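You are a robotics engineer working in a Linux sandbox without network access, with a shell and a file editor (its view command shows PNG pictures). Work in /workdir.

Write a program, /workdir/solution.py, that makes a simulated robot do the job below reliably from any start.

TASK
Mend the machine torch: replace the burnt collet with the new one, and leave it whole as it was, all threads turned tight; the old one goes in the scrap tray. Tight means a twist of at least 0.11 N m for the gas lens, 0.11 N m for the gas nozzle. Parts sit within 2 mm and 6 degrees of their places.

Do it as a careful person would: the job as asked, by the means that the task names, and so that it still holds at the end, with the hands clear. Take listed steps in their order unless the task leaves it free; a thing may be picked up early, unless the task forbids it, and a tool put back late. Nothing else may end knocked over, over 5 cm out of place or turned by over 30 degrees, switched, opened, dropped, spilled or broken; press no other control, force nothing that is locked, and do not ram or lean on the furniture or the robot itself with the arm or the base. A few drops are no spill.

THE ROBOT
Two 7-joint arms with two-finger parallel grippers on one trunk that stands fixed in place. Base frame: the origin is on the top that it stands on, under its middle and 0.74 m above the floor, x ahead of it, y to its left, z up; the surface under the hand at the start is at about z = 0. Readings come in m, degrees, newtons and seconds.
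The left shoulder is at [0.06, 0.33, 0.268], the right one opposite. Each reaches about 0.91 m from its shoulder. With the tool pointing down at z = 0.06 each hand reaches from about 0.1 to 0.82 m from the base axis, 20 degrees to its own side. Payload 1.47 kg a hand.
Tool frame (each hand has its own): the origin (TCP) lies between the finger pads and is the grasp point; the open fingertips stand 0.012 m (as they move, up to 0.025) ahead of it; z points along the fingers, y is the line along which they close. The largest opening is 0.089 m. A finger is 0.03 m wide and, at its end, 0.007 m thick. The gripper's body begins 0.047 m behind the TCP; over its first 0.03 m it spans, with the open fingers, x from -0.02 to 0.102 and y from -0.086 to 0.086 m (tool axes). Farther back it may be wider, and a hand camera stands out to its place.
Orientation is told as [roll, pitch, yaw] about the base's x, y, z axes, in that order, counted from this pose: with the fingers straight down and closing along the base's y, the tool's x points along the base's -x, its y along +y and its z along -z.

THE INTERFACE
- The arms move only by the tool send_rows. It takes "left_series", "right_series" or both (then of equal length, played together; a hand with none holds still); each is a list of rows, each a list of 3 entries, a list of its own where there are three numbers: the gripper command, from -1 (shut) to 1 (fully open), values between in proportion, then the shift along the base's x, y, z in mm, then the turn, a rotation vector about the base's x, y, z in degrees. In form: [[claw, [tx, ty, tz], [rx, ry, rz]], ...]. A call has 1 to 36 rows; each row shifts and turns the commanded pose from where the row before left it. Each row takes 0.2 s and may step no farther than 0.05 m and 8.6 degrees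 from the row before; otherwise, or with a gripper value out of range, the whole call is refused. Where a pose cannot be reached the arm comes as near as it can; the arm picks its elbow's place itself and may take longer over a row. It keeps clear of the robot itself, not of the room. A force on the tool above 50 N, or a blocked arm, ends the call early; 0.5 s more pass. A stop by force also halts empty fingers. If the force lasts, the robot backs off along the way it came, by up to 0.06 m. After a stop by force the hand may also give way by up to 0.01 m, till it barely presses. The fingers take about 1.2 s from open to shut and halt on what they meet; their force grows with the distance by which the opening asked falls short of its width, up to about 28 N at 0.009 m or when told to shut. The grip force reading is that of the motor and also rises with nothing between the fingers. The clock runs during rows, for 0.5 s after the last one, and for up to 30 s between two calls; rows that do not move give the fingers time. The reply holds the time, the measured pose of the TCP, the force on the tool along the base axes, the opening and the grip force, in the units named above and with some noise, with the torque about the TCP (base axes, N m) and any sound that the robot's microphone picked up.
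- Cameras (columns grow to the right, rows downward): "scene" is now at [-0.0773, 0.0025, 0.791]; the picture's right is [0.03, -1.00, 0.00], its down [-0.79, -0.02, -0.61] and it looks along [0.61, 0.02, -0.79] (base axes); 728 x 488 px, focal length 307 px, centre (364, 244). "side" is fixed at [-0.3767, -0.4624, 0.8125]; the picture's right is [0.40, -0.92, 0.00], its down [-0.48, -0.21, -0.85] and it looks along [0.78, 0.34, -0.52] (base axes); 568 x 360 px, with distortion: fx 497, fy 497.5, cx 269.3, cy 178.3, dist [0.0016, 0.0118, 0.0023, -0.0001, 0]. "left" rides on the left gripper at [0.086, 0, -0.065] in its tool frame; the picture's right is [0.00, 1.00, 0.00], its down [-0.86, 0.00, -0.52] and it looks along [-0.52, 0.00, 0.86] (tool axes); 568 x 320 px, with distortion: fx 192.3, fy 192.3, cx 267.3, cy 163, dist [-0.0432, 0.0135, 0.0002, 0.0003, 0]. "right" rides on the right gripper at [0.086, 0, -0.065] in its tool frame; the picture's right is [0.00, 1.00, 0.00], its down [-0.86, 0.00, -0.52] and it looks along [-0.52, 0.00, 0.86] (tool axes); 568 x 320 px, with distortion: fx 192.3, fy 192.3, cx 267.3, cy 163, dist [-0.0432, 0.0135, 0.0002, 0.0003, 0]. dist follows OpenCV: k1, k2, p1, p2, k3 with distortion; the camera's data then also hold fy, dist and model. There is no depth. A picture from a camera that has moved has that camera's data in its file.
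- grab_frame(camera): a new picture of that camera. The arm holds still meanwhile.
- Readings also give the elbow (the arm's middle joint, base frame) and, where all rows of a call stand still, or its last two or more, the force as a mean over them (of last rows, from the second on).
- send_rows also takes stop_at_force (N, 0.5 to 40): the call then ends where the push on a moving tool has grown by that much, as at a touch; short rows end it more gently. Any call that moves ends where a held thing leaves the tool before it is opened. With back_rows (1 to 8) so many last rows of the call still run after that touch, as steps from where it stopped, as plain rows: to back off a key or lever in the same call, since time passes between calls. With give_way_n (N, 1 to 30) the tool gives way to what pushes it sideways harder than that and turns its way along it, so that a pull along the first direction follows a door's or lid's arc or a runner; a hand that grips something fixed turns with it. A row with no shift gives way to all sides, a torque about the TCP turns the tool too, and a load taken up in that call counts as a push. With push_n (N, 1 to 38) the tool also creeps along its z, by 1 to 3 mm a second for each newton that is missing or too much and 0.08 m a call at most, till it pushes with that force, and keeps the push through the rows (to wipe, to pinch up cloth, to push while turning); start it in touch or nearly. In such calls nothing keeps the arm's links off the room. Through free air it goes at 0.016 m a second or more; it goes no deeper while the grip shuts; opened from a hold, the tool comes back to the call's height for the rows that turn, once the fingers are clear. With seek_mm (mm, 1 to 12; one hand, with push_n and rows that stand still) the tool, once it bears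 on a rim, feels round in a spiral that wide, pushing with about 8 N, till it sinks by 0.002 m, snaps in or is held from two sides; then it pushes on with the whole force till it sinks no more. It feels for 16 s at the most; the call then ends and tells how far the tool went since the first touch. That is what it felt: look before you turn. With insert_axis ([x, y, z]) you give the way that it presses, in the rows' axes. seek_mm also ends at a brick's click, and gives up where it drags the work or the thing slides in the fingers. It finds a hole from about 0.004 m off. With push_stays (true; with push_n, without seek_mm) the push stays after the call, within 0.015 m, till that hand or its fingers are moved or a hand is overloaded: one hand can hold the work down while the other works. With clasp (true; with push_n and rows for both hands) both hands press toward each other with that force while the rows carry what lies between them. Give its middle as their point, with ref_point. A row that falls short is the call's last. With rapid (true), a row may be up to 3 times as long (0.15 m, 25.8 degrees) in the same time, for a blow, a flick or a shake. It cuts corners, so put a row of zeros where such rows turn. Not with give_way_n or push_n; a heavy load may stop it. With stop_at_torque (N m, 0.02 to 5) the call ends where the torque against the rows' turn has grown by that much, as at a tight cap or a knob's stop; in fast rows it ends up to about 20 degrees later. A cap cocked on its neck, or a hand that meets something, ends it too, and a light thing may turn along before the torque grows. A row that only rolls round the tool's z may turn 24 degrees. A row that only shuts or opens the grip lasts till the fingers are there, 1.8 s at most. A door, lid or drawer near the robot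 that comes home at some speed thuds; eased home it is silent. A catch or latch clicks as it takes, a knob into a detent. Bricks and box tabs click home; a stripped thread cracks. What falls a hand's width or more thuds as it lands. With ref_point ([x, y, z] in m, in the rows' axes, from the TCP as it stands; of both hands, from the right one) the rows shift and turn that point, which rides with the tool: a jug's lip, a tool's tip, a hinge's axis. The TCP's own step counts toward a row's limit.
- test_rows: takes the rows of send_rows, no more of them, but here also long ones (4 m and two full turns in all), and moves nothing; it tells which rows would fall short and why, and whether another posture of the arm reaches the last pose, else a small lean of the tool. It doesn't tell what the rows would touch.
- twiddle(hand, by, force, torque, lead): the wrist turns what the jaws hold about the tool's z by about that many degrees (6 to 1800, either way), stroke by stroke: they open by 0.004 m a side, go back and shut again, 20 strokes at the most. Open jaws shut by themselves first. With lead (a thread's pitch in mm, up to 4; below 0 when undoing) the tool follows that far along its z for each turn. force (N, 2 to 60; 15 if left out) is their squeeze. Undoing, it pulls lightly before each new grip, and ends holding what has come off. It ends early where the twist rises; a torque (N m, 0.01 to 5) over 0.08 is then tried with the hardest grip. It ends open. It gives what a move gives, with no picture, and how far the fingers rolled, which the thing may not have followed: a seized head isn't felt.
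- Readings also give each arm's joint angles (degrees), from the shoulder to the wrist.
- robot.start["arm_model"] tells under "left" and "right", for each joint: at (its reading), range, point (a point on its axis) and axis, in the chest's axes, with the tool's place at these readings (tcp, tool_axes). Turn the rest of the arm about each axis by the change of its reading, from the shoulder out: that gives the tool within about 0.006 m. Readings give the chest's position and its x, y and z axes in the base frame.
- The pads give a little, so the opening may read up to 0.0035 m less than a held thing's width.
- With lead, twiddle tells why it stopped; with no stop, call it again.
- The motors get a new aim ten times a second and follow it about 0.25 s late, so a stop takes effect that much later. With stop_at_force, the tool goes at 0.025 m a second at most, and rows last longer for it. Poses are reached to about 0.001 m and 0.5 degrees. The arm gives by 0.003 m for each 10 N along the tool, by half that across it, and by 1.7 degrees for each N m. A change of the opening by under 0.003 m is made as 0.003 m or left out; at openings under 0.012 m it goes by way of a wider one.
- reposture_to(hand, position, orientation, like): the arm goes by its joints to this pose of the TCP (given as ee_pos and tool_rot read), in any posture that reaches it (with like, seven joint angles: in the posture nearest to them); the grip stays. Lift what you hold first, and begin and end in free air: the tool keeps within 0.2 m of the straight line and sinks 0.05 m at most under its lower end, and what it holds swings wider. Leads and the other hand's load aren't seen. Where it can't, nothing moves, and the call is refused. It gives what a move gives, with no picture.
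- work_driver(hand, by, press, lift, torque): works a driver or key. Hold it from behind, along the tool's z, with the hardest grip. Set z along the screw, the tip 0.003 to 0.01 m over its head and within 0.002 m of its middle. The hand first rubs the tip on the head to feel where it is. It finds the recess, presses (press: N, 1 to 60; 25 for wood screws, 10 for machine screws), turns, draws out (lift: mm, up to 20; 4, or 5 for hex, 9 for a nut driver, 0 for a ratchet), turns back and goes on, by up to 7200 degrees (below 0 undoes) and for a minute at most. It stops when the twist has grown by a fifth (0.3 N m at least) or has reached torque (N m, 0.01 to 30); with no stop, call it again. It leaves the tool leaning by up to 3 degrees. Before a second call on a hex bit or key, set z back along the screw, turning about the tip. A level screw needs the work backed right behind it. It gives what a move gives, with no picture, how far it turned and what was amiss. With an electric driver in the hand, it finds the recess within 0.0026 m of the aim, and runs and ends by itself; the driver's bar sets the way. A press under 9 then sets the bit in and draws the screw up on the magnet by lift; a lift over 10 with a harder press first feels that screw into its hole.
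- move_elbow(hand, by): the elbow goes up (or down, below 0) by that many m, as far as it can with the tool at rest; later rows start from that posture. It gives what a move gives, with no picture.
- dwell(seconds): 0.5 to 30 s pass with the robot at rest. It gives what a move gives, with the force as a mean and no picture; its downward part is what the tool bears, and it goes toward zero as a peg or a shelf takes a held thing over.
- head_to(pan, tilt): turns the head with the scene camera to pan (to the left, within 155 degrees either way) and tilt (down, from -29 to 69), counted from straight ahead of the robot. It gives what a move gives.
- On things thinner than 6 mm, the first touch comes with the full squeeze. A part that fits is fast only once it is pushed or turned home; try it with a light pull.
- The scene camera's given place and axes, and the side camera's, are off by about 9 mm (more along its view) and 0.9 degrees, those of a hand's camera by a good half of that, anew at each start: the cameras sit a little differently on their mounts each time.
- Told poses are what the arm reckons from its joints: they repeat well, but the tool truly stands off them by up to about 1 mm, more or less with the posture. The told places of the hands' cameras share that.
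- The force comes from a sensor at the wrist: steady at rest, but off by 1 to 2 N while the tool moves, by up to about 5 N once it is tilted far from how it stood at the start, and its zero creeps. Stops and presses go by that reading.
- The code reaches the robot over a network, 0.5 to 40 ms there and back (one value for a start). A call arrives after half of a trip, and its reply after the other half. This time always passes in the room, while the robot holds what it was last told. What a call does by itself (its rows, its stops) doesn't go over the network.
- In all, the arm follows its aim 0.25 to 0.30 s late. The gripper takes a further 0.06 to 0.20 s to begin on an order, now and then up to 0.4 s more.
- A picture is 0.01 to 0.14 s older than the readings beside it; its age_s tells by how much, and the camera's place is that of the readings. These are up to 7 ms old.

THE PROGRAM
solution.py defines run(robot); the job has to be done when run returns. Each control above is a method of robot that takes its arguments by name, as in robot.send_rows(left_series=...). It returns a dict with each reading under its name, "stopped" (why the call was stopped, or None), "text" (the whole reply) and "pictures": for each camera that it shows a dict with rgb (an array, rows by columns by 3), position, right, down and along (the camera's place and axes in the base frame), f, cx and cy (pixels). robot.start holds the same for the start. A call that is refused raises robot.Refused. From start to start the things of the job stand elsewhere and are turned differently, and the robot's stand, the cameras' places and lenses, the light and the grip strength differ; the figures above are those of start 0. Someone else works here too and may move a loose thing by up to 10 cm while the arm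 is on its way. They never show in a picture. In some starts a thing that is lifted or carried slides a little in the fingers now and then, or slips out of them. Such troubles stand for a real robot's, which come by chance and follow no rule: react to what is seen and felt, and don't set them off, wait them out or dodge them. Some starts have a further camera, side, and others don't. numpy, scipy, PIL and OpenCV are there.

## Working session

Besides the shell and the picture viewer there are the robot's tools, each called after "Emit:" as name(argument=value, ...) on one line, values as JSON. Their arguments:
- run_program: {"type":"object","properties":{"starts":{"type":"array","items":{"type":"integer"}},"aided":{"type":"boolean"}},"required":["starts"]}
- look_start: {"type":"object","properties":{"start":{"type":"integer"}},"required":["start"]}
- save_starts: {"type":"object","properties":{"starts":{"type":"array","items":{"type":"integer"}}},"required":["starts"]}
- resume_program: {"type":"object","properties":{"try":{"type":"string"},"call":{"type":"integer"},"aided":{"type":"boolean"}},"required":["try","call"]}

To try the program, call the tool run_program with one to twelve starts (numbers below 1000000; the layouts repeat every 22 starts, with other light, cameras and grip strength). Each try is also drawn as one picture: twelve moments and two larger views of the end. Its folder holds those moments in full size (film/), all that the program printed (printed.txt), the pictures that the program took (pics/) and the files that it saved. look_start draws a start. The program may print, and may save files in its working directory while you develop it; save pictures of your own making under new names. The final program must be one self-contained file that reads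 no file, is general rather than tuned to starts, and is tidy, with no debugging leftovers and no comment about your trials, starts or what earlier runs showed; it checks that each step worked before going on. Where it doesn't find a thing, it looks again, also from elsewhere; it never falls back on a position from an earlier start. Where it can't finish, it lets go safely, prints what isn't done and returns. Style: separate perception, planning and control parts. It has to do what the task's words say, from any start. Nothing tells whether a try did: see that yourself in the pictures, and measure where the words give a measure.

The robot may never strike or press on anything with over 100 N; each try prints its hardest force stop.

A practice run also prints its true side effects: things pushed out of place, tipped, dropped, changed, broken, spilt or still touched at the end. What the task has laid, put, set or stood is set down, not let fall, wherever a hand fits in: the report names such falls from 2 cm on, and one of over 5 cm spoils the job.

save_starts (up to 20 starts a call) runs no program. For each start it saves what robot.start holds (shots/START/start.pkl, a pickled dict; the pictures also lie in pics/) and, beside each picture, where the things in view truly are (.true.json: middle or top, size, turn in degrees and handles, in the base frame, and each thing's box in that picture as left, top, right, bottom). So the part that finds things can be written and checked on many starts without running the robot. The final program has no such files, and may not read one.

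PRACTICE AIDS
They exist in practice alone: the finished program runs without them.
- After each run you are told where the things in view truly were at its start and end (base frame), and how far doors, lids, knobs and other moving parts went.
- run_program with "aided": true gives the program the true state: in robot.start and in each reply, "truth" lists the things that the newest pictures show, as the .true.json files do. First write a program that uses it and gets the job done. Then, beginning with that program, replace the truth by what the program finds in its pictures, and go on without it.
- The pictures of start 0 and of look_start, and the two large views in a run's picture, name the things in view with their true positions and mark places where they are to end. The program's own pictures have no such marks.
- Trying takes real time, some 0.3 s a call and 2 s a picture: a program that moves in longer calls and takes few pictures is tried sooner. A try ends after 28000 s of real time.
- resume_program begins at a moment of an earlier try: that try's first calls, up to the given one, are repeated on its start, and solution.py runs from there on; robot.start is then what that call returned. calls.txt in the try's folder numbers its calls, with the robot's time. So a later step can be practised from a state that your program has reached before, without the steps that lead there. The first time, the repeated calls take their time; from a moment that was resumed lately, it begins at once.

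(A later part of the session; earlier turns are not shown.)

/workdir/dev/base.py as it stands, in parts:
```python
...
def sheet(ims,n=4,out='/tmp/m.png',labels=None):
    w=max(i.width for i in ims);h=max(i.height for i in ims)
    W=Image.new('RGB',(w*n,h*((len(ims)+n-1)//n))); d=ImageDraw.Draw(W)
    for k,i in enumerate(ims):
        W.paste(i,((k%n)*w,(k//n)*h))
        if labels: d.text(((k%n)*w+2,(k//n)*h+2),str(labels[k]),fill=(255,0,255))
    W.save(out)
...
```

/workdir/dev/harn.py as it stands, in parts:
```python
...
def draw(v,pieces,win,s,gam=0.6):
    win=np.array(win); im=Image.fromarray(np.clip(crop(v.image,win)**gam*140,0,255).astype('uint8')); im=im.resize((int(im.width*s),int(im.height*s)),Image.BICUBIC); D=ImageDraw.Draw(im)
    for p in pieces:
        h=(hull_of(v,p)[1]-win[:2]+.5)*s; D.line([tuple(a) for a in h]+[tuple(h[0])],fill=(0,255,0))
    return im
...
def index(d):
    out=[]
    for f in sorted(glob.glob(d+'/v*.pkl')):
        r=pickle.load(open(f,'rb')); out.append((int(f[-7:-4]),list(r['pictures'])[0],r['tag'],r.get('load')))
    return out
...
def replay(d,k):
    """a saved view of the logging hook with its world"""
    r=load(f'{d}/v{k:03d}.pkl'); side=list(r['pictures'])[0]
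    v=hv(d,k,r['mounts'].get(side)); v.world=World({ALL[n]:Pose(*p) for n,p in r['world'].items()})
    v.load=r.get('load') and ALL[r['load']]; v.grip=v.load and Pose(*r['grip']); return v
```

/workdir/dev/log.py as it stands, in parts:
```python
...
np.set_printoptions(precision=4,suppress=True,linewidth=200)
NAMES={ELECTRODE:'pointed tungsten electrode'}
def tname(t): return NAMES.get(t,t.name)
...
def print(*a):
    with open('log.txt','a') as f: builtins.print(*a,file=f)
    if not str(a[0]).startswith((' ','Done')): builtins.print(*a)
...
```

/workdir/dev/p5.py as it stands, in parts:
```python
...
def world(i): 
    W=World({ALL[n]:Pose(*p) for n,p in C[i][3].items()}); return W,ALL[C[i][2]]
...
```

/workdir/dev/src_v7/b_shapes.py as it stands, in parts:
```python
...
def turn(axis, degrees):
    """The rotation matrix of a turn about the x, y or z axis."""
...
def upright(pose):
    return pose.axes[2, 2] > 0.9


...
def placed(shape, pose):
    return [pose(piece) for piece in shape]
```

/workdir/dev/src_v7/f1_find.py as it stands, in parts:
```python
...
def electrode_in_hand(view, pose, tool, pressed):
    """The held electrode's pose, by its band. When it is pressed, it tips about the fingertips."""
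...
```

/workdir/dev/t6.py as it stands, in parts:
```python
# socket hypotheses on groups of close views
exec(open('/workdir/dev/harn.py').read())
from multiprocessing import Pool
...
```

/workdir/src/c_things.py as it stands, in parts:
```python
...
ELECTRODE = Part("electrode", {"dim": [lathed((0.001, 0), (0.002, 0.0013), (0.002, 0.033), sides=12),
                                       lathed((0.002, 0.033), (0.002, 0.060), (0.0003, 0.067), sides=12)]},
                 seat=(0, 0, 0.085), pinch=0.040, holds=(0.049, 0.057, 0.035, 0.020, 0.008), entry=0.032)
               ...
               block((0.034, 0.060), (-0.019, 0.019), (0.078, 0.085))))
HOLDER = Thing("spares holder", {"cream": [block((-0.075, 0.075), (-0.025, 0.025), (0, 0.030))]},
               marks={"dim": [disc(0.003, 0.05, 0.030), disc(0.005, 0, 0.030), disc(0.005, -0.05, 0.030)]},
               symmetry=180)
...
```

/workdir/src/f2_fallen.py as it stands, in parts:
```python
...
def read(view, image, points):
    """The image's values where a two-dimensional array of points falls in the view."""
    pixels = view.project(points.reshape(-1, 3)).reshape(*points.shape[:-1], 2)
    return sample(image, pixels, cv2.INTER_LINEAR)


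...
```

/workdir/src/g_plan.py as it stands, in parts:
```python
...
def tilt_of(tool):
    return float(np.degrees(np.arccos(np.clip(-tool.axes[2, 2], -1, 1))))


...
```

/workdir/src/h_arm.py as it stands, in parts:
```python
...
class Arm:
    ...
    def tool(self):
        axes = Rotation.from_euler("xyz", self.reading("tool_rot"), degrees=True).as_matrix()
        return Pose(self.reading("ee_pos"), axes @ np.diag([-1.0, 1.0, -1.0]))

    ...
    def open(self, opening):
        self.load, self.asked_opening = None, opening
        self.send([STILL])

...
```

```bash
cd /workdir && cat src/d_view.py src/e_fit.py
```

```text
# ----------------------------------------------------------------------------
# Perception
# ----------------------------------------------------------------------------

# For each colour: its hue, the tolerance of the hue, and the least and most saturation.
HUES = {"pink": (346, 14, 0.17, 0.55), "red": (2, 10, 0.4, 2), "copper": (22, 10, 0.3, 2),
        "brass": (42, 11, 0.3, 2), "blue": (216, 22, 0.3, 0.7), "navy": (218, 22, 0.58, 2)}


def balanced(rgb):
    """The picture scaled so that the grey bench, which fills most of it, is (1, 1, 1)."""
    image = np.asarray(rgb, np.float32)
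    pixels = image[::3, ::3].reshape(-1, 3) + 1.0
    pixels = pixels[pixels.mean(1) > 0.5 * np.median(pixels.mean(1))]
    tint = pixels / pixels.mean(1, keepdims=True)
    grey = np.abs(tint - 1).max(1) < 0.2
    if np.count_nonzero(grey) > 100:
        pixels = pixels[grey & (tint[:, 2] >= np.median(tint[grey, 2]))]
    return image / np.median(pixels, axis=0)


def violet(image):
    """How much more violet each pixel is than its surroundings. It is nought on blue and on red."""
    red, green, blue = cv2.split(cv2.GaussianBlur(image, (0, 0), 0.9))
    excess = np.maximum(blue - green - 2 * np.maximum(green - red, 0), 0)
    return cv2.morphologyEx(excess, cv2.MORPH_TOPHAT, np.ones((15, 15), np.uint8))


def colour_score(image, colour):
    """For each pixel of a balanced picture, a number that is over 0 where it has this colour."""
    smooth = cv2.GaussianBlur(image, (0, 0), 0.6)
    hue, saturation, value = cv2.split(cv2.cvtColor(smooth, cv2.COLOR_RGB2HSV))
    chroma = saturation * value
    if colour == "cream":
        red, green, blue = cv2.split(cv2.GaussianBlur(image, (0, 0), 0.9) + 0.02)
        tint = (np.minimum(red, green) - blue) / green + 0.07 * np.clip(value - 1.1, 0, 0.6)  # highlights pale
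        return np.minimum.reduce([(tint - 0.045) / 0.03, (0.25 - saturation) / 0.1, (value - 0.5) / 0.2])
    if colour == "paper":  # cream, with whatever is printed on it
        score = colour_score(image, "cream")
        sheets = cv2.morphologyEx((score > 0).astype(np.uint8), cv2.MORPH_OPEN, np.ones((2, 2), np.uint8))
        borders, _ = cv2.findContours(sheets, cv2.RETR_EXTERNAL, cv2.CHAIN_APPROX_SIMPLE)
        return np.maximum(score, cv2.erode(cv2.drawContours(sheets, borders, -1, 1, cv2.FILLED), None) - 0.5)
    if colour == "violet":
        return (violet(image) - 0.07) / 0.07
    if colour == "grey":
        return (0.2 - saturation) / 0.15
    if colour == "dark":
        return np.minimum((0.55 - value) / 0.2, (0.26 - chroma) / 0.08)
    if colour == "dim":  # narrow, and darker than what is round it
        red, _, blue = cv2.split(smooth)
        around = cv2.morphologyEx(red, cv2.MORPH_CLOSE, np.ones((13, 13), np.uint8))
        return np.minimum((0.8 - red / (around + 0.01)) / 0.2, (0.2 - red + blue) / 0.08)
    if colour == "wiry":  # narrow, and darker than what is round it or glinting
        red = smooth[..., 0]
        around = cv2.medianBlur(np.clip(100 * red, 0, 255).astype(np.uint8), 11) / np.float32(100)
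        return (cv2.GaussianBlur(np.abs(red - around), (0, 0), 0.8) / (around + 0.2) - 0.05) / 0.08
    middle, tolerance, least, most = HUES[colour]
    score = np.minimum.reduce([(tolerance - np.abs(wrap(hue - middle))) / 5, (chroma - 0.09) / 0.06,
                               (saturation - least) / 0.15, (most - saturation) / 0.15])
    if colour == "brass":   # it is dark green where it mirrors the blue plate
        green = np.minimum.reduce([(55 - np.abs(hue - 100)) / 10, (chroma - 0.035) / 0.02,
                                   (saturation - 0.14) / 0.06, (0.7 - value) / 0.2])
        return np.maximum(score, green)
    return score


class View:
    """A picture with its camera. `mount` is the camera's shift and turn from where it is told."""

    def __init__(self, picture, mount=None, own=()):
        self.image = balanced(picture["rgb"])
        axes = np.column_stack([picture["right"], picture["down"], picture["along"]])
        self.told = Pose(picture["position"], Rotation.from_matrix(axes).as_matrix())
        self.focal = np.array([picture["f"], picture.get("fy", picture["f"])])
        self.centre = np.array([picture["cx"], picture["cy"]])
        self.distortion = np.array(picture.get("dist", np.zeros(5)), float)
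        self.own = list(own)
        self.masks = {}
        self.remount(np.zeros(6) if mount is None else mount)

    def remount(self, mount):
        self.camera = self.told * Pose(mount[:3], Rotation.from_rotvec(mount[3:]).as_matrix())

    def depth(self, points):
        return (np.asarray(points) - self.camera.place) @ self.camera.axes[:, 2]

    def project(self, points):
        local = (np.atleast_2d(points) - self.camera.place) @ self.camera.axes
        flat = np.clip(local[:, :2] / np.maximum(local[:, 2:], 1e-3), -3, 3)
        x, y = flat.T
        k1, k2, p1, p2, k3 = self.distortion
        r2 = x * x + y * y
        swell = 1 + r2 * (k1 + r2 * (k2 + r2 * k3))
        bent = np.column_stack([x * swell + 2 * p1 * x * y + p2 * (r2 + 2 * x * x),
                                y * swell + 2 * p2 * x * y + p1 * (r2 + 2 * y * y)])
        return bent * self.focal + self.centre

    def rays(self, pixels):
        bent = (np.reshape(pixels, (-1, 1, 2)) - self.centre) / self.focal
        flat = cv2.undistortPoints(bent, np.eye(3), self.distortion).reshape(-1, 2)
        return np.column_stack([flat, np.ones(len(flat))]) @ self.camera.axes.T

    def lift(self, pixels, height):
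        """Where the rays of these pixels meet the level plane at this height."""
        rays = self.rays(pixels)
        reach = (height - self.camera.place[2]) / np.minimum(rays[:, 2:], -1e-3)
        return self.camera.place + rays * reach

    def covers(self, pixels, margin=0):
        rows, columns = self.image.shape[:2]
        return np.all((pixels >= margin) & (pixels <= np.array([columns, rows]) - 1 - margin), axis=-1)

    def mask(self, colour):
        """How much each pixel, from 0 to 1, is of this colour."""
        if colour not in self.masks:
            self.masks[colour] = np.clip(colour_score(self.image, colour) + 0.5, 0, 1).astype(np.float32)
        return self.masks[colour]

    def blobs(self, colour):
        """The middle and the area of each patch of this colour."""
        _, _, sizes, middles = cv2.connectedComponentsWithStats((self.mask(colour) > 0.5).astype(np.uint8))
        return [(middle, area) for middle, area in zip(middles[1:], sizes[1:, cv2.CC_STAT_AREA]) if area > 3]

    def stencil(self, pieces, window):
        """The part of each pixel that these pieces cover, within (left, top, right, bottom)."""
        left, top, right, bottom = window
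        if not pieces:
            return np.zeros((bottom - top, right - left), np.float32)
        fine = 3 if (right - left) * (bottom - top) < 10000 else 1
        sheet = np.zeros(((bottom - top) * fine, (right - left) * fine), np.uint8)
        for piece in pieces:
            piece = piece[self.depth(piece) > 0.01]
            if len(piece) > 2:
                pixels = (self.project(piece) - (left, top) + 0.5) * fine - 0.5
                corners = np.round(np.clip(pixels, -2e4, 2e4) * 16).astype(np.int32)
                cv2.fillConvexPoly(sheet, cv2.convexHull(corners), 255, shift=4)
        return cv2.resize(sheet, (right - left, bottom - top), interpolation=cv2.INTER_AREA) / np.float32(255)

    def window(self, pieces, margin, whole=False):
        """The rectangle round these pieces, `whole` or cut to the picture; None if they are out of it."""
        points = np.vstack(pieces)
        if self.depth(points).min() < 0.01:
            return None
        pixels, size = self.project(points), np.array(self.image.shape[1::-1])
        low, high = np.floor(pixels.min(0) - margin).astype(int), np.ceil(pixels.max(0) + margin).astype(int)
        if np.any(np.minimum(high, size) - np.maximum(low, 0) < 3):
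            return None
        border = size // 4 if whole else 0
        return (*np.maximum(low, -border), *np.minimum(high, size + border))

    def showing(self, thing, pose, window):
        """The thing's pieces, placed, if any of it may fall in this window."""
        pieces = placed(thing.shape, pose)
        pixels = self.project(np.vstack(pieces))
        return pieces if np.all(pixels.max(0) > window[:2]) and np.all(pixels.min(0) < window[2:]) else []


def sample(image, pixels, blend=cv2.INTER_CUBIC):
    """The image's values at a two-dimensional array of pixel positions."""
    pixels = pixels.astype(np.float32)
    return cv2.remap(image, pixels[..., 0], pixels[..., 1], blend, borderMode=cv2.BORDER_REPLICATE)


def crop(image, window):
    """This rectangle of the image, with zeros where it reaches beyond it."""
    left, top, right, bottom = window
    shift = np.float32([[1, 0, -left], [0, 1, -top]])
    return cv2.warpAffine(image, shift, (int(right - left), int(bottom - top)), flags=cv2.INTER_NEAREST)


def pieces_of(things):
    return [piece for thing, pose in things.items() for piece in placed(thing.shape, pose)]


def patches_of(thing):
    """Its (colour, pieces) pairs, with the flat marks last."""
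    return [*thing.painted.items(), *thing.marks.items()]


def hiding(view, piece, others):
    """Those of the other pieces that may hide some of this one from the camera, which is above them all."""
    away = (piece.mean(0) - view.camera.place) * (1, 1, 0)
    low, high, far = piece.min(0), piece.max(0), (piece @ away).max()

    def enclosed(other):
        return np.all(other.max(0) < high - 0.002) and np.all(other.min(0)[:2] > low[:2] + 0.002)

    return [other for other in others
            if other[:, 2].max() > low[2] + 0.0005 and (other @ away).min() < far and not enclosed(other)]


def uncovered(view, cuts, covers, window):
    """These (piece, stencil) pairs, less what the covers hide of each."""
    return [(piece, cut * (1 - view.stencil(hiding(view, piece, covers), window))) for piece, cut in cuts]


def unlike(thing, pieces, pose):
    """The thing's pieces other than these, placed."""
    return placed([piece for piece in thing.shape if not any(piece is own for own in pieces)], pose)


def likeness(view, thing, pose, others, slack=0.0):
    """How well the thing's colours fill its silhouette and end there, within `slack` of this pose.

    Returns the likeness from 0 to 1, the weight that it deserves, and where the thing fits best.
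    """
    middle = pose(thing.middle)
    depth = view.depth(middle)
    reach = int(np.ceil(slack * view.focal[0] / max(depth, 0.05)))
    frame = view.window(placed(thing.shape, pose), 4, whole=True)
    if frame is None or not view.covers(view.project(middle)[0], -reach - 10):
        return 0.0, 0.0, pose
    wide = np.add(frame, (-reach, -reach, reach, reach))
    inside = crop(np.ones(view.image.shape[:2], np.float32), wide)
    neighbours = [piece for other in others.items() for piece in view.showing(*other, wide)]
    scores, weights = [], []
    for colour, pieces in patches_of(thing):
        alike = [piece for other, at in others.items() for piece in placed(other.painted.get(colour, ()), at)]
        free = inside * (1 - view.stencil(view.own + alike, wide))
        whole = [(piece, view.stencil([piece], frame)) for piece in placed(pieces, pose)]
        whole = uncovered(view, whole, unlike(thing, pieces, pose), frame)
        drawn = np.max([cut for _, cut in uncovered(view, whole, neighbours, frame)], axis=0)
        around, seen = cv2.dilate(drawn, np.ones((7, 7), np.uint8)), crop(view.mask(colour), wide) * free
        shared, due, found = (cv2.matchTemplate(a, b, cv2.TM_CCORR)
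                              for a, b in ((seen, drawn), (free, drawn), (seen, around)))
        scores.append(shared / (due + found - shared + 1.0))
        weights.append(np.sqrt(np.clip(due, 0, 400)) * (1.0 if not weights else 0.5))
        if len(weights) == 1:
            shown = due / (np.max([cut for _, cut in whole], axis=0).sum() + 1e-6)
    total = np.sum(weights, axis=0) + 1e-6
    score = np.sum(np.multiply(scores, weights), axis=0) / total
    offsets = np.hypot(*(np.indices(score.shape) - reach)) / max(reach, 1)
    row, column = np.unravel_index(np.argmax(score * np.minimum(2 * shown, 1) - 0.05 * offsets), score.shape)
    best = view.lift(view.project(middle) + (column - reach, row - reach), middle[2])[0]
    weight = weights[0][row, column] / 20 * np.clip(2 * shown[row, column] - 0.4, 0, 1)
    return float(score[row, column]), float(weight), pose.shifted(best - middle)


def within(pixels, hull, margin):
    """Which pixels lie in this convex polygon, grown by the margin."""
    edges = np.roll(hull, -1, 0) - hull
    normals = np.column_stack([edges[:, 1], -edges[:, 0]])
    normals /= np.linalg.norm(normals, axis=1, keepdims=True) + 1e-9
    return np.all(pixels @ normals.T - (hull * normals).sum(1) < margin, axis=1)


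def hull_of(view, piece):
    pixels = view.project(piece)
    order = cv2.convexHull(pixels.astype(np.float32), returnPoints=False)[:, 0]
    return order, pixels[order]


def outline(view, shape, pose, others):
    """Points on the shape's visible outline, in its own frame, and their normals in the picture."""
    pieces = placed(shape, pose)
    if view.window(pieces, 0) is None:
        return np.zeros((0, 3)), np.zeros((0, 2))
    hulls = [hull_of(view, piece) for piece in pieces]
    points, normals = [], []
    for piece, there, (order, hull) in zip(shape, pieces, hulls):
        edges = np.roll(hull, -1, 0) - hull
        lengths = np.linalg.norm(edges, axis=1) + 1e-9
        ends = np.cumsum(lengths)
        stations = np.arange(0.5, ends[-1], max(1.0, ends[-1] / 160))
        k = np.searchsorted(ends, stations)
        share = (1 - (ends[k] - stations) / lengths[k])[:, None]
        spots = piece[order[k]] * (1 - share) + piece[np.roll(order, -1)[k]] * share
        facing = np.column_stack([edges[k, 1], -edges[k, 0]]) / lengths[k, None]
        pixels = view.project(pose(spots))
        shown = view.covers(pixels, 4)
        for _, other in hulls:
            if other is not hull:
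                shown &= ~within(pixels + 0.7 * facing, other, 0.0)
        for cover in hiding(view, there, others) + view.own:
            if view.window([cover], 2) is not None:
                shown &= ~within(pixels + facing, hull_of(view, cover)[1], 1.0)
        points.append(spots[shown])
        normals.append(facing[shown])
    return np.vstack(points), np.vstack(normals)


def edge_offsets(view, colour, pixels, normals, reach):
    """How far along each normal the colour's edge lies, and whether there is one."""
    steps = np.arange(-reach - 2.0, reach + 2.01, 0.25)
    lines = pixels[:, None] + steps[:, None] * normals[:, None]
    strength = sample(view.mask(colour), lines)
    if reach > 2:
        profile, least = strength, 0.3
    else:
        colours = sample(view.image, lines)
        contrast = colours[:, np.abs(steps + 2) < 1].mean(1) - colours[:, np.abs(steps - 2) < 1].mean(1)
        contrast /= np.linalg.norm(contrast, axis=1, keepdims=True) + 1e-6
        profile, least = (colours * contrast[:, None]).sum(2), 0.08
    fall = profile[:, :-6] - profile[:, 6:]
    middles = steps[3:-3]
    best = np.argmax(fall * (np.abs(middles) <= reach) * (1 - 0.4 * (middles / reach) ** 2), axis=1)
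    best = np.clip(best, 1, len(middles) - 2)
    rows = np.arange(len(best))
    before, peak, after = fall[rows, best - 1], fall[rows, best], fall[rows, best + 1]
    nudge = np.clip(0.5 * (before - after) / np.minimum(before - 2 * peak + after, -1e-6), -1, 1)
    inside = strength[rows, np.maximum(best - 4, 0)]
    return middles[best] + 0.25 * nudge, (peak > least) & (inside > 0.3)


def fit_outline(views, thing, pose_from, spread, others, reaches, mount_from=None):
    """The unknowns that lay a thing's outline on the edges in the views, and the share of it that found one.

    `pose_from` makes the thing's pose from the unknowns, and `mount_from` the cameras' mount;
    `spread` is how far each unknown may stray from zero.
    """
    spread, patches, neighbours = np.array(spread, float), patches_of(thing), pieces_of(others)
    state = np.zeros(len(spread) + len(patches))  # the unknowns, then how much blur swells each patch

    def settle(state):
        unknowns = spread * state[:len(spread)]
        for view in views if mount_from else ():
            view.remount(mount_from(unknowns))
        return unknowns, pose_from(unknowns)

    def misses(state, matches):
        pose = settle(state)[1]
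        return np.concatenate([((view.project(pose(points)) - edges) * normals).sum(1) + 0.5 * state[len(spread) + k]
                               for view, k, points, normals, edges in matches])

    share = 0.0
    for reach in reaches:
        pose, matches, total = settle(state)[1], [], 0
        for k, (colour, shape) in enumerate(patches):
            covers = neighbours + unlike(thing, shape, pose)
            for view in views:
                points, normals = outline(view, shape, pose, covers)
                if len(points):
                    pixels = view.project(pose(points))
                    offsets, found = edge_offsets(view, colour, pixels, normals, reach)
                    edges = pixels + offsets[:, None] * normals
                    matches.append((view, k, points[found], normals[found], edges[found]))
                    total += len(points)
        if sum(len(match[2]) for match in matches) < 10:
            return settle(state)[0], 0.0

        def cost(state):
            gaps = misses(state, matches) / (0.2 * reach)
            return np.concatenate([np.sign(gaps) * np.sqrt(np.log1p(gaps ** 2)), state])

        state = least_squares(cost, state, method="lm", max_nfev=12 * (len(state) + 1)).x
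        share = np.count_nonzero(np.abs(misses(state, matches)) < 0.7) / total
    return settle(state)[0], share
```

```bash
cd /workdir && cat > /tmp/a.py <<'E'
exec(open('/workdir/dev/harn.py').read())
d='/workdir/runs/032_start710'
ims=[]
for k in (66,67,68,69):
    v=replay(d,k); W=v.world; pose=v.tool*v.grip
    print(k,v.camera.place,v.r['mounts']['right'],v.r['T'].get('pointed tungsten electrode'))
    im=draw(v,placed(HOLDER.shape,W[HOLDER])+placed(HOLDER.marks['dim'],W[HOLDER])+placed(ELECTRODE.shape,pose),(130,20,410,240),3)
    ims.append(im)
sheet(ims,2)
E
python3 /tmp/a.py
```

```text
66 [ 0.5445 -0.1424  0.1225] [-0.0012  0.0002  0.006  -0.0031  0.0164 -0.0087] {'name': 'pointed tungsten electrode', 'centre': [0.509, -0.02, 0.116], 'size': [0.004, 0.004, 0.067], 'yaw': -30.0, 'tilt': 0, 'foot_top_z': [0.082, 0.149]}
67 [ 0.5481 -0.1451  0.0875] [-0.0012  0.0002  0.006  -0.0031  0.0164 -0.0087] {'name': 'pointed tungsten electrode', 'centre': [0.512, -0.023, 0.081], 'size': [0.004, 0.004, 0.067], 'yaw': -30.0, 'tilt': 0, 'foot_top_z': [0.047, 0.114]}
68 [ 0.5475 -0.1453  0.0884] [-0.0012  0.0002  0.006  -0.0031  0.0164 -0.0087] {'name': 'pointed tungsten electrode', 'centre': [0.512, -0.023, 0.082], 'size': [0.004, 0.004, 0.067], 'yaw': -30.0, 'tilt': 1, 'foot_top_z': [0.048, 0.115]}
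69 [ 0.5473 -0.1451  0.0929] [-0.0012  0.0002  0.006  -0.0031  0.0164 -0.0087] {'name': 'pointed tungsten electrode', 'centre': [0.511, -0.023, 0.081], 'size': [0.004, 0.004, 0.067], 'yaw': -30.0, 'tilt': 2, 'foot_top_z': [0.048, 0.115]}
```

View /tmp/m.png

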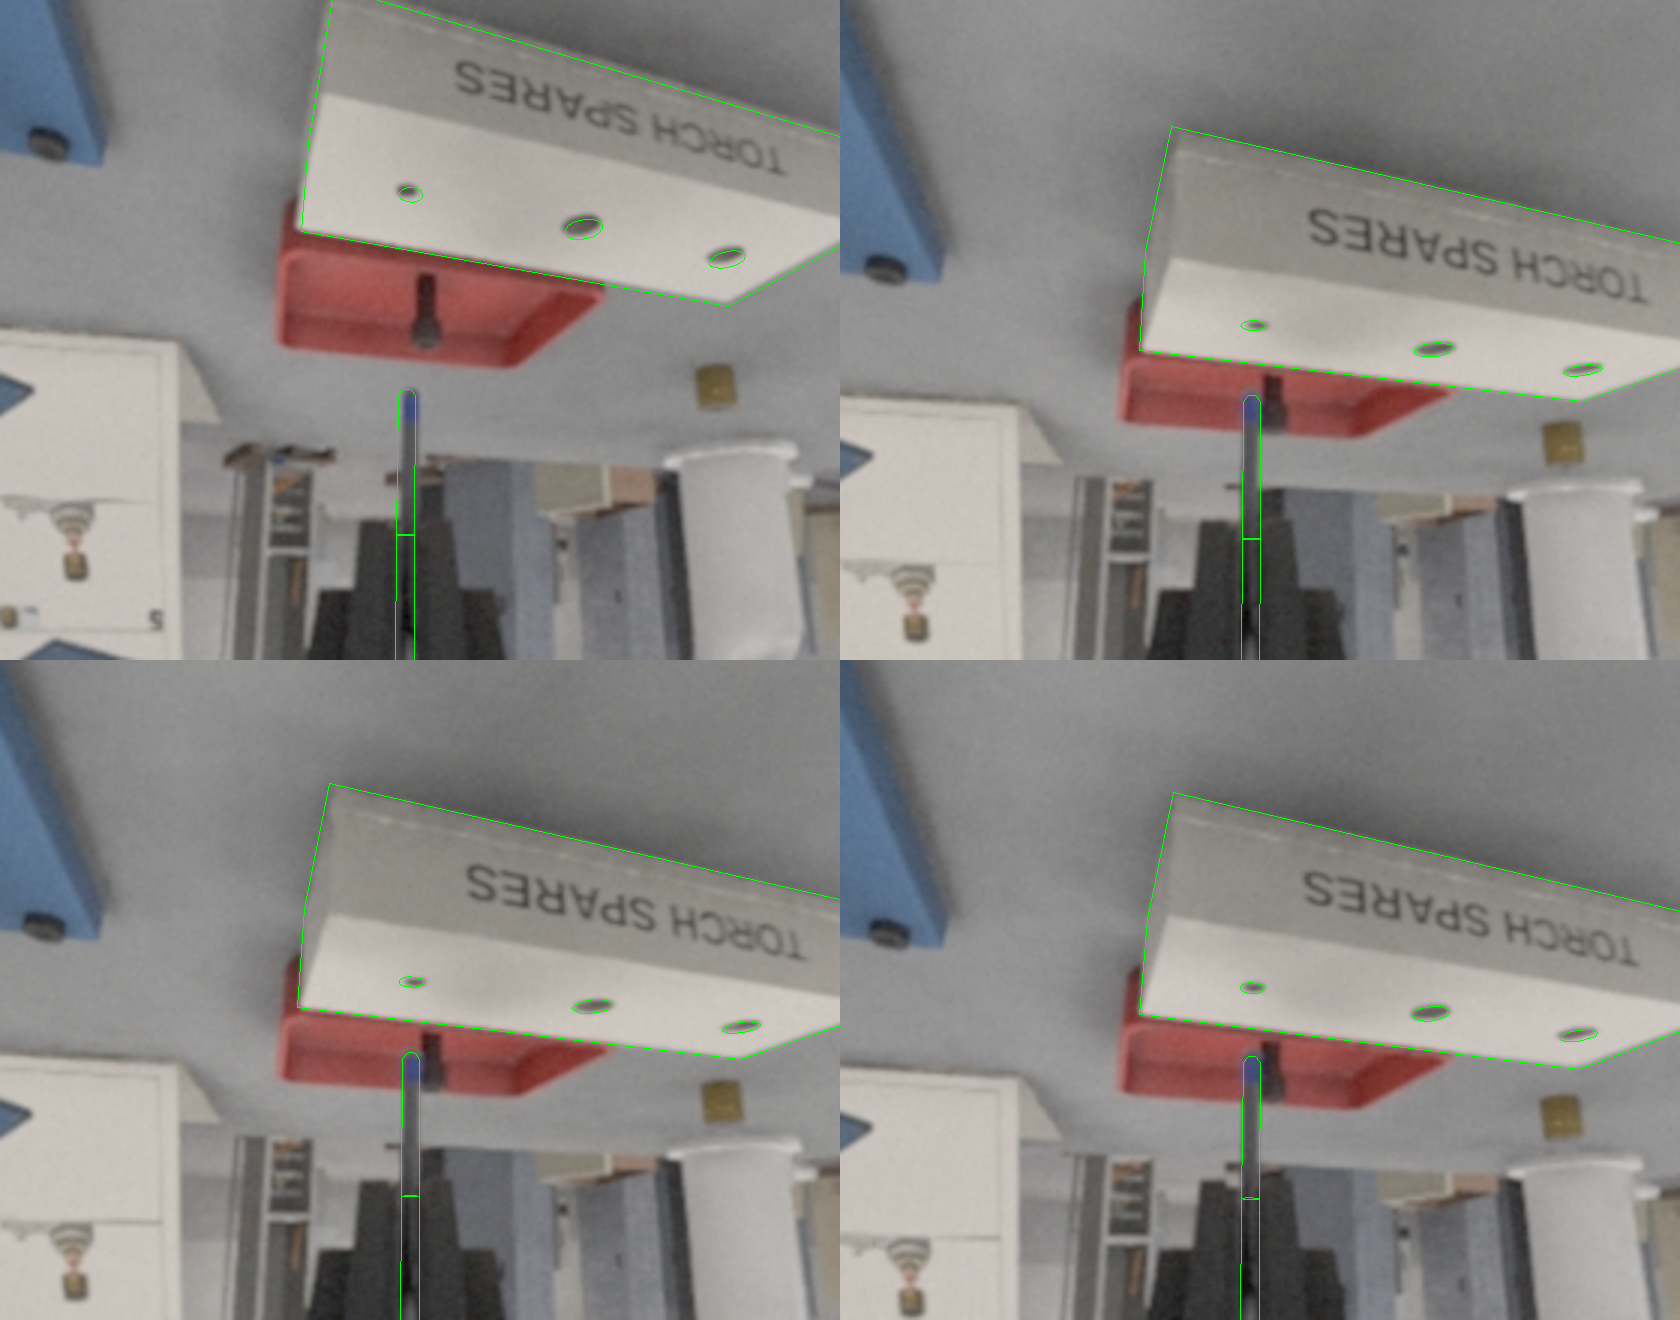

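```bash
cd /workdir && cat > /tmp/a.py <<'E'
exec(open('/workdir/dev/harn.py').read())
for d in sorted(glob.glob('/workdir/runs/03[02]_start*')+glob.glob('/workdir/runs/02[6-8]_start*')):
  if not glob.glob(d+'/v*.pkl'): continue
  last=None
  for k,side,tag,ld in index(d):
    if ld!='electrode': last=None; continue
    v=replay(d,k); t=v.r['T'].get('pointed tungsten electrode')
    if tilt_of(v.tool)<25 or not t: continue
    pose=v.tool*v.grip
    if not upright(pose): continue
    R=turn('z',v.tool.yaw)
    e=(pose((0,0,0.0335))-t['centre'])@R*1000
    after=electrode_in_hand(v,pose,v.tool,last is not None and tag=='insert' and last=='insert')
    e2=(after((0,0,0.0335))-t['centre'])@R*1000
    h=v.r['T'].get('spares holder'); eh=((v.world[HOLDER].place-h['centre'])@R*1000)[:2].round(1) if h else None
    print(d[-12:],k,tag,'tilt %.0f'%tilt_of(v.tool),'prior',e.round(1),'after',e2.round(1),'ttilt',t['tilt'],'holder',eh, 'NEW' if last is None else '')
    last=tag
E
python3 /tmp/a.py | grep -v "032_start710.*insert" | head -120
```

```text
027_start502 96 carry tilt 55 prior [-0.5  0.1  2.9] after [-0.5  0.1  2.9] ttilt 2 holder [0.1 0.4] NEW
027_start502 97 insert tilt 55 prior [-0.3  0.2  2.4] after [-0.3  0.2  2.4] ttilt 2 holder [0.1 0.8] 
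027_start504 92 carry tilt 55 prior [0.2 0.2 0.8] after [0.2 0.2 0.8] ttilt 0 holder [-0.4  0.6] NEW
027_start504 93 insert tilt 55 prior [-0.2  0.3  1. ] after [-0.2  0.3  1. ] ttilt 0 holder [-0.5  1.2] 
027_start505 112 carry tilt 44 prior [0.4 0.5 2.1] after [ 0.4 -0.2  0.5] ttilt 2 holder [1.  0.6] NEW
027_start505 113 insert tilt 44 prior [ 0.2 -0.9  0.3] after [-1.8 -0.5  0.7] ttilt 2 holder [2.1 1. ] 
027_start505 114 insert tilt 44 prior [-1.9 -0.3 -0.3] after [-2.3 -0.3 -0.3] ttilt 2 holder [2.7 1.1] 
027_start505 115 insert tilt 41 prior [-1.6  0.2 -0.3] after [-1.9  0.2 -0.3] ttilt 4 holder [2.6 0.9] 
027_start505 116 insert tilt 40 prior [-2.4 -0.1 -0.5] after [-2.4 -0.  -0.5] ttilt 6 holder [2.5 0.8] 
027_start505 117 insert tilt 40 prior [-2.6 -0.5 -0.2] after [-2.6 -0.4 -0.2] ttilt 6 holder [2.4 1.1] 
027_start505 129 carry tilt 44 prior [0.1 0.4 0.9] after [ 1.4 -0.5  0.6] ttilt 1 holder [2.4 1. ] NEW
027_start505 130 insert tilt 44 prior [ 1.3 -0.2  0.8] after [-1.3  0.   1.4] ttilt 1 holder [2.5 1.2] 
027_start505 131 insert tilt 44 prior [-0.5 -0.  -1. ] after [-1.4 -0.1 -0.9] ttilt 1 holder [2.6 1. ] 
027_start505 132 insert tilt 37 prior [-1.6 -0.2 -0.5] after [-1.6 -0.2 -0.5] ttilt 7 holder [2.1 0.8] 
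027_start505 133 insert tilt 37 prior [-1.5  0.  -0.3] after [-1.6 -0.1 -0.3] ttilt 7 holder [2.1 1. ] 
027_start505 134 insert tilt 37 prior [-2.1 -0.   0.1] after [-2.   0.1  0.1] ttilt 7 holder [1.9 0.8] 
027_start505 143 carry tilt 44 prior [0.4 0.2 0. ] after [ 0.6 -0.  -0. ] ttilt 0 holder [2.  0.8] NEW
027_start505 144 insert tilt 44 prior [ 1.1 -0.4  0.4] after [-1.4 -0.6  0.9] ttilt 0 holder [2.2 1.3] 
027_start505 145 insert tilt 44 prior [-2.1  0.2 -0.4] after [-2.6  0.1 -0.4] ttilt 0 holder [2.5 0.8] 
027_start505 146 insert tilt 39 prior [-2.2 -0.5 -0.8] after [-2.4 -0.5 -0.8] ttilt 5 holder [2.6 0.8] 
027_start505 147 insert tilt 38 prior [-2.6  0.  -0.3] after [-2.3  0.  -0.3] ttilt 6 holder [2.3 0.8] 
027_start505 148 insert tilt 40 prior [-2.7  0.  -0.5] after [-2.7  0.  -0.5] ttilt 4 holder [3.3 0.8] 
027_start505 160 carry tilt 45 prior [0.6 0.5 0.5] after [ 0.4 -0.5  0.6] ttilt 1 holder [2.8 1. ] NEW
027_start505 161 insert tilt 45 prior [-0.1 -0.6  1.3] after [-1.3 -0.4  1.6] ttilt 1 holder [2.2 1.2] 
027_start510 56 carry tilt 45 prior [0.6 0.7 1.3] after [1.5 1.3 1.1] ttilt 0 holder [ 2.9 -0.6] NEW
027_start510 57 insert tilt 45 prior [0.8 1.6 1.2] after [0.6 1.2 1.2] ttilt 1 holder [ 2.1 -0.7] 
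028_start600 55 carry tilt 35 prior [ 0.5 -0.6  1.1] after [ 1.6 -0.2  0.9] ttilt 1 holder [ 1.1 -1.8] NEW
028_start600 56 insert tilt 35 prior [1.5 0.1 1.1] after [ 0.7 -0.   1.2] ttilt 1 holder [ 1.  -1.2] 
030_start702 63 carry tilt 45 prior [-0.6 -0.2  1.1] after [-1.7 -0.1  1.3] ttilt 0 holder [-0.3 -0.8] NEW
030_start702 64 insert tilt 45 prior [-1.5  0.7  0.7] after [-2.7  0.5  1. ] ttilt 0 holder [0.5 0.2] 
030_start702 65 insert tilt 45 prior [-2.5 -0.2  0.7] after [-2.9 -0.2  0.7] ttilt 0 holder [ 0.  -0.1] 
030_start702 66 insert tilt 42 prior [-2.4 -0.6  0.1] after [-2.9 -0.6  0.1] ttilt 3 holder [-0.1 -0.1] 
030_start702 67 insert tilt 38 prior [-3.4 -0.4  0.1] after [-3.1 -0.3  0.1] ttilt 6 holder [ 0.2 -0.3] 
030_start702 68 insert tilt 41 prior [-2.6 -0.1 -0.4] after [-2.8 -0.1 -0.4] ttilt 4 holder [ 0.7 -0. ] 
030_start702 82 carry tilt 45 prior [ 0.3 -0.6  1.1] after [-0.7  0.6  1.3] ttilt 1 holder [ 0.2 -0.1] NEW
030_start702 83 insert tilt 45 prior [-1.3  0.3  1. ] after [-1.5  0.3  1.1] ttilt 1 holder [-0.1  0.1] 
030_start703 98 carry tilt 45 prior [-0.6  0.7  1.4] after [ 0.6 -1.6  1.2] ttilt 3 holder [0.5 0.2] NEW
030_start703 99 insert tilt 45 prior [ 1.2 -1.8  0.6] after [-1.3 -2.1  1.1] ttilt 3 holder [1.7 0.3] 
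030_start703 100 insert tilt 45 prior [-1.5 -2.2 -0.7] after [-2.1 -2.2 -0.7] ttilt 3 holder [1.5 0.1] 
030_start703 101 insert tilt 40 prior [-1.8 -1.9 -0.2] after [-1.9 -1.9 -0.2] ttilt 5 holder [1.3 0.1] 
030_start703 102 insert tilt 40 prior [-1.6 -1.7 -0.3] after [-1.5 -1.7 -0.3] ttilt 5 holder [1.6 0.3] 
030_start703 103 insert tilt 41 prior [-1.2 -1.6 -0.2] after [-1.  -1.5 -0.2] ttilt 4 holder [1.5 0.2] 
030_start703 112 carry tilt 45 prior [-0.2 -0.1  1.5] after [ 1.2 -0.8  1.2] ttilt 1 holder [1.9 0.2] NEW
030_start703 113 insert tilt 45 prior [ 1.3 -0.3  0.8] after [-0.4 -0.1  1.2] ttilt 1 holder [1.5 0.4] 
030_start705 44 carry tilt 45 prior [-0.7 -0.5  0.5] after [ 0.1 -0.6  0.4] ttilt 1 holder [-5.9  1. ] NEW
030_start705 45 insert tilt 45 prior [ 0.7 -0.5  1. ] after [-1.8 -0.3  1.6] ttilt 1 holder [-2.9 -1.8] 
030_start705 46 insert tilt 45 prior [-2.2 -0.2  0.4] after [-2.6 -0.3  0.4] ttilt 1 holder [-3.8 -1.5] 
030_start705 47 insert tilt 42 prior [-2.4  0.1  0.2] after [-2.7  0.1  0.2] ttilt 4 holder [-3.5 -1.5] 
030_start705 48 insert tilt 40 prior [-2.7  0.4  0.3] after [-2.6  0.3  0.3] ttilt 5 holder [-3.3 -1.3] 
030_start705 49 insert tilt 41 prior [-2.2 -0.2  0.3] after [-2.3 -0.3  0.3] ttilt 5 holder [-3.4 -1.6] 
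030_start705 56 carry tilt 45 prior [-0.1 -0.7  0.6] after [-2.  -0.4  1. ] ttilt 1 holder [-3.4 -1.7] NEW
030_start705 57 insert tilt 45 prior [-2.   0.5  0.4] after [-2.9  0.7  0.6] ttilt 1 holder [-2.6 -1.9] 
030_start708 67 carry tilt 55 prior [-1.  -1.2  0.5] after [-1.  -1.2  0.5] ttilt 0 holder [-0.6  0.2] NEW
030_start708 68 insert tilt 55 prior [-0.6 -1.6  0.1] after [-0.6 -1.6  0.1] ttilt 0 holder [-0.9 -1.2] 
032_start704 82 carry tilt 55 prior [-0.9 -0.8  1.1] after [-0.9 -0.8  1.1] ttilt 1 holder [-0.2 -0.9] NEW
032_start704 83 insert tilt 55 prior [-1.2 -0.5  1.7] after [-1.2 -0.5  1.7] ttilt 1 holder [-1.2 -1.2] 
032_start704 84 insert tilt 55 prior [-0.5 -1.1  1.5] after [-0.5 -1.1  1.5] ttilt 0 holder [-1.3 -0.8] 
032_start704 85 insert tilt 55 prior [-0.7 -0.9  0.8] after [-0.7 -0.9  0.8] ttilt 1 holder [-1.3 -0.8] 
032_start704 86 insert tilt 55 prior [-1.  -0.4  1.2] after [-1.  -0.4  1.2] ttilt 1 holder [-1.1 -1.2] 
032_start704 87 insert tilt 55 prior [-0.6 -0.5  0.2] after [-0.6 -0.5  0.2] ttilt 2 holder [-0.9 -1.2] 
032_start704 101 carry tilt 55 prior [-1.4 -0.6 -0.4] after [-1.4 -0.6 -0.4] ttilt 0 holder [-1.  -1.1] NEW
032_start704 102 insert tilt 55 prior [-0.4 -0.7 -0.8] after [-0.4 -0.7 -0.8] ttilt 0 holder [-1.  -1.4] 
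032_start705 61 carry tilt 55 prior [0.9 0.1 3.4] after [ 0.9 -1.1  2.3] ttilt 0 holder [-1.6  0.1] NEW
032_start705 62 insert tilt 55 prior [ 0.7 -1.2  2.3] after [ 1.9 -1.   1.8] ttilt 0 holder [-2.3 -2.3] 
032_start705 63 insert tilt 55 prior [ 1.2 -0.6  0.2] after [ 0.8 -0.6  0.2] ttilt 0 holder [-3.9 -2.3] 
032_start707 107 carry tilt 54 prior [ 0.3  0.3 -0.7] after [-2.9 -0.5  1.2] ttilt 0 holder [-0.6 -0.2] NEW
032_start707 108 insert tilt 54 prior [-3.3 -0.9  1.2] after [-3. -1.  1.] ttilt 0 holder [ 0.4 -0.8] 
032_start707 109 insert tilt 54 prior [-2.8 -0.8  0. ] after [-3.1 -0.8  0. ] ttilt 0 holder [-0.3 -0.6] 
032_start707 110 insert tilt 50 prior [-3.6 -0.4 -0.8] after [-3.9 -0.4 -0.8] ttilt 4 holder [-0.1 -0.5] 
032_start707 111 insert tilt 47 prior [-3.2 -0.4  0.3] after [-3.3 -0.4  0.3] ttilt 7 holder [ 0.  -0.6] 
032_start707 112 insert tilt 47 prior [-3.3 -0.5 -0.5] after [-3.3 -0.5 -0.5] ttilt 8 holder [ 0.1 -0.4] 
032_start707 121 carry tilt 45 prior [-0.3 -0.1  1.8] after [-0.3 -0.4  0.6] ttilt 0 holder [-0.2 -0.5] NEW
032_start707 122 insert tilt 45 prior [-0.3  0.5 -0.1] after [-2.5  0.1  0.4] ttilt 1 holder [ 0.3 -0.6] 
032_start707 123 insert tilt 45 prior [-3.  -0.4 -0.3] after [-3.  -0.5 -0.3] ttilt 0 holder [ 0.1 -0.8] 
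032_start707 124 insert tilt 45 prior [-2.8 -0.  -0.7] after [-3.1 -0.1 -0.7] ttilt 1 holder [ 0.6 -0.5] 
032_start707 125 insert tilt 43 prior [-3.3  0.  -0.2] after [-3.4  0.  -0.2] ttilt 2 holder [ 0.4 -0.4] 
032_start707 126 insert tilt 42 prior [-2.6 -0.9 -0.3] after [-2.6 -0.9 -0.3] ttilt 3 holder [ 0.  -0.5] 
032_start707 135 carry tilt 45 prior [ 0.1 -1.   0.8] after [ 1.1 -0.7  0.6] ttilt 1 holder [ 0.5 -0.4] NEW
032_start707 136 insert tilt 45 prior [1.3 0.2 1. ] after [ 0.4 -0.3  1.2] ttilt 1 holder [ 0.4 -0.5] 
032_start710 66 carry tilt 45 prior [-0.  -0.5 -0.4] after [-2.5 -1.6  0.1] ttilt 0 holder [ 0.5 -1.5] NEW
032_start710 80 carry tilt 45 prior [ 0.6 -0.6  0.2] after [-2.3 -1.5  0.8] ttilt 0 holder [ 1.9 -0.6] NEW
032_start710 94 carry tilt 45 prior [ 0.4  0.3 -0.6] after [-3.6 -0.4  0.3] ttilt 0 holder [ 1.8 -0.5] NEW
032_start710 108 carry tilt 45 prior [ 0.2 -0.2  0.5] after [-1.9 -1.7  1. ] ttilt 0 holder [ 1.6 -0.6] NEW
032_start710 122 carry tilt 45 prior [-0.  -0.3 -0.7] after [-4.6 -1.1  0.3] ttilt 1 holder [ 1.3 -0.2] NEW
032_start710 136 carry tilt 45 prior [-0.1 -0.5  0.3] after [-2.7 -1.1  0.9] ttilt 1 holder [ 1.2 -0.7] NEW
032_start710 150 carry tilt 45 prior [ 0.3 -0.1  0.4] after [-2.1 -0.6  0.9] ttilt 0 holder [ 1.2 -0.7] NEW
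032_start710 164 carry tilt 44 prior [ 0.4 -0.4  0.1] after [-2.9 -0.8  0.8] ttilt 1 holder [ 0.8 -0.7] NEW
032_start710 178 carry tilt 44 prior [ 0.7 -0.6 -0. ] after [-2.7 -1.5  0.7] ttilt 0 holder [ 0.4 -0.6] NEW
032_start710 192 carry tilt 44 prior [0.7 0.2 0.3] after [-2.2 -0.5  0.9] ttilt 1 holder [ 0.4 -0.8] NEW
```

```bash
cd /workdir && cat > /tmp/a.py <<'E'
exec(open('/workdir/dev/harn.py').read())
E=[]
for d in sorted(glob.glob('/workdir/runs/03[02]_start*')+glob.glob('/workdir/runs/029_start*')):
  if not glob.glob(d+'/v*.pkl'): continue
  for k,side,tag,ld in index(d):
    if ld!='electrode' or tag!='carry': continue
    v=replay(d,k); t=v.r['T'].get('pointed tungsten electrode')
    if tilt_of(v.tool)>25 or not t: continue
    pose=v.tool*v.grip
    if not upright(pose): continue
    R=turn('z',v.tool.yaw)
    e=(pose((0,0,0.0335))-t['centre'])@R*1000
    after=electrode_in_hand(v,pose,v.tool,False)
    e2=(after((0,0,0.0335))-t['centre'])@R*1000
    E.append([*e,*e2,tilt_of(v.tool)])
E=np.array(E); print(len(E),E.mean(0),np.median(E,0),E.std(0))
E
python3 /tmp/a.py; for r in 711 712 713; do echo == $r; grep -n -E "DROP|MOVED|find_part|Trying|Stopped" runs/032_start$r/log.txt | cut -c1-170 | tail -32; done
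```

```text
44 [-0.1113 -0.0682  0.137   0.0336 -0.0295  0.1315  0.1929] [-0.1964 -0.0387  0.1998 -0.0641 -0.1133  0.1676  0.2   ] [0.7043 0.5383 0.5027 0.7848 0.5996 0.4941 0.109 ]
== 711
128:DROP gas lens [ 0.591  -0.0336  0.1696]
131:Trying again, since the gas lens has left the fingers.
146:   * find_part False gas lens cpu 0.6
153:   * find_part True gas lens at [0.5892 0.069  0.011 ] yaw -44.7 lean 90.0 ERR [-0.6 -0.1  0. ] tyaw -134.0 ttilt 90 cpu 11.9
179:   * find_part True gas lens at [0.1908 0.058  0.011 ] yaw 45.2 lean 90.0 ERR [-0.1  0.2  0. ] tyaw -45.0 ttilt 90 cpu 11.7
186:Trying again, since the fingers have missed the gas lens.
192:   MOVED gas lens [0.2, 0.067, 0.011] [0.121, 0.121, 0.011] 156.0 90
212:   * find_part True gas lens at [0.1263 0.1332 0.0134] yaw -22.2 lean 92.3 ERR [0.3 0.2 1.9] tyaw 156.0 ttilt 90 cpu 14.1
239:   * find_part True gas lens at [0.185  0.0597 0.011 ] yaw -22.0 lean 90.0 ERR [ 0.  -0.3  0. ] tyaw -113.0 ttilt 90 cpu 10.6
336:DROP electrode [ 0.5773 -0.0483  0.1355]
339:Trying again, since the electrode has left the fingers.
354:   * find_part False electrode cpu 0.1
361:   * find_part True electrode at [ 0.5755 -0.0497  0.014 ] yaw -120.2 lean 90.0 ERR [-1.4 -2.7  0. ] tyaw -32.0 ttilt 90 cpu 17.0
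369:Trying again, since the fingers have missed the electrode.
384:   * find_part False electrode at [ 0.5755 -0.0497  0.014 ] yaw -120.2 lean 90.0 ERR [-2.4 -4.7  0. ] tyaw -29.0 ttilt 90 cpu 0.1
391:   * find_part False electrode at [ 0.5755 -0.0497  0.014 ] yaw -120.2 lean 90.0 ERR [-2.4 -4.7  0. ] tyaw -29.0 ttilt 90 cpu 0.0
404:   * find_part False electrode at [ 0.5755 -0.0497  0.014 ] yaw -120.2 lean 90.0 ERR [-2.4 -4.7  0. ] tyaw -29.0 ttilt 90 cpu 0.0
413:   * find_part False electrode at [ 0.5755 -0.0497  0.014 ] yaw -120.2 lean 90.0 ERR [-2.4 -4.7  0. ] tyaw -29.0 ttilt 90 cpu 0.0
422:   * find_part False electrode at [ 0.5755 -0.0497  0.014 ] yaw -120.2 lean 90.0 ERR [-2.4 -4.7  0. ] tyaw -29.0 ttilt 90 cpu 0.0
435:   * find_part False electrode at [ 0.5755 -0.0497  0.014 ] yaw -120.2 lean 90.0 ERR [-2.4 -4.7  0. ] tyaw -29.0 ttilt 90 cpu 0.1
442:   * find_part False electrode at [ 0.5755 -0.0497  0.014 ] yaw -120.2 lean 90.0 ERR [-2.4 -4.7  0. ] tyaw -29.0 ttilt 90 cpu 0.0
455:   * find_part False electrode at [ 0.5755 -0.0497  0.014 ] yaw -120.2 lean 90.0 ERR [-2.4 -4.7  0. ] tyaw -29.0 ttilt 90 cpu 0.0
466:   * find_part False electrode at [ 0.5755 -0.0497  0.014 ] yaw -120.2 lean 90.0 ERR [-2.4 -4.7  0. ] tyaw -29.0 ttilt 90 cpu 0.0
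481:   * find_part False electrode at [ 0.5755 -0.0497  0.014 ] yaw -120.2 lean 90.0 ERR [-2.4 -4.7  0. ] tyaw -29.0 ttilt 90 cpu 0.0
494:   * find_part False electrode at [ 0.5755 -0.0497  0.014 ] yaw -120.2 lean 90.0 ERR [-2.4 -4.7  0. ] tyaw -29.0 ttilt 90 cpu 0.0
507:   * find_part False electrode at [ 0.5755 -0.0497  0.014 ] yaw -120.2 lean 90.0 ERR [-2.4 -4.7  0. ] tyaw -29.0 ttilt 90 cpu 0.0
518:   * find_part False electrode at [ 0.5755 -0.0497  0.014 ] yaw -120.2 lean 90.0 ERR [-2.4 -4.7  0. ] tyaw -29.0 ttilt 90 cpu 0.0
530:   * find_part False electrode at [ 0.5755 -0.0497  0.014 ] yaw -120.2 lean 90.0 ERR [-2.4 -4.7  0. ] tyaw -29.0 ttilt 90 cpu 0.0
543:   * find_part False electrode at [ 0.5755 -0.0497  0.014 ] yaw -120.2 lean 90.0 ERR [-2.4 -4.7  0. ] tyaw -29.0 ttilt 90 cpu 0.0
544:Stopped, since the electrode is nowhere to be seen.
== 712
146:DROP electrode [ 0.6218 -0.0582  0.1354]
149:Trying again, since the electrode has left the fingers.
164:   * find_part False electrode cpu 0.1
171:   * find_part False electrode cpu 0.0
184:   * find_part False electrode cpu 0.0
197:   * find_part False electrode cpu 0.0
210:   * find_part False electrode cpu 0.0
223:   * find_part False electrode cpu 0.1
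230:   * find_part False electrode cpu 0.0
243:   * find_part False electrode cpu 0.0
256:   * find_part False electrode cpu 0.0
289:   * find_part False electrode cpu 0.0
302:   * find_part False electrode cpu 0.0
313:   * find_part False electrode cpu 0.0
327:   * find_part False electrode cpu 0.0
338:   * find_part False electrode cpu 0.0
339:Stopped, since the electrode is nowhere to be seen.
== 713
146:DROP electrode [ 0.4344 -0.3203  0.1349]
149:Trying again, since the electrode has left the fingers.
164:   * find_part False electrode cpu 0.1
171:   * find_part False electrode cpu 0.0
184:   * find_part False electrode cpu 0.0
193:   * find_part False electrode cpu 0.0
206:   * find_part False electrode cpu 0.0
219:   * find_part False electrode cpu 0.1
226:   * find_part False electrode cpu 0.0
239:   * find_part False electrode cpu 0.0
252:   * find_part False electrode cpu 0.0
275:   * find_part False electrode cpu 0.0
286:   * find_part False electrode cpu 0.0
299:   * find_part False electrode cpu 0.0
316:   * find_part False electrode cpu 0.0
329:   * find_part False electrode cpu 0.0
330:Stopped, since the electrode is nowhere to be seen.
```

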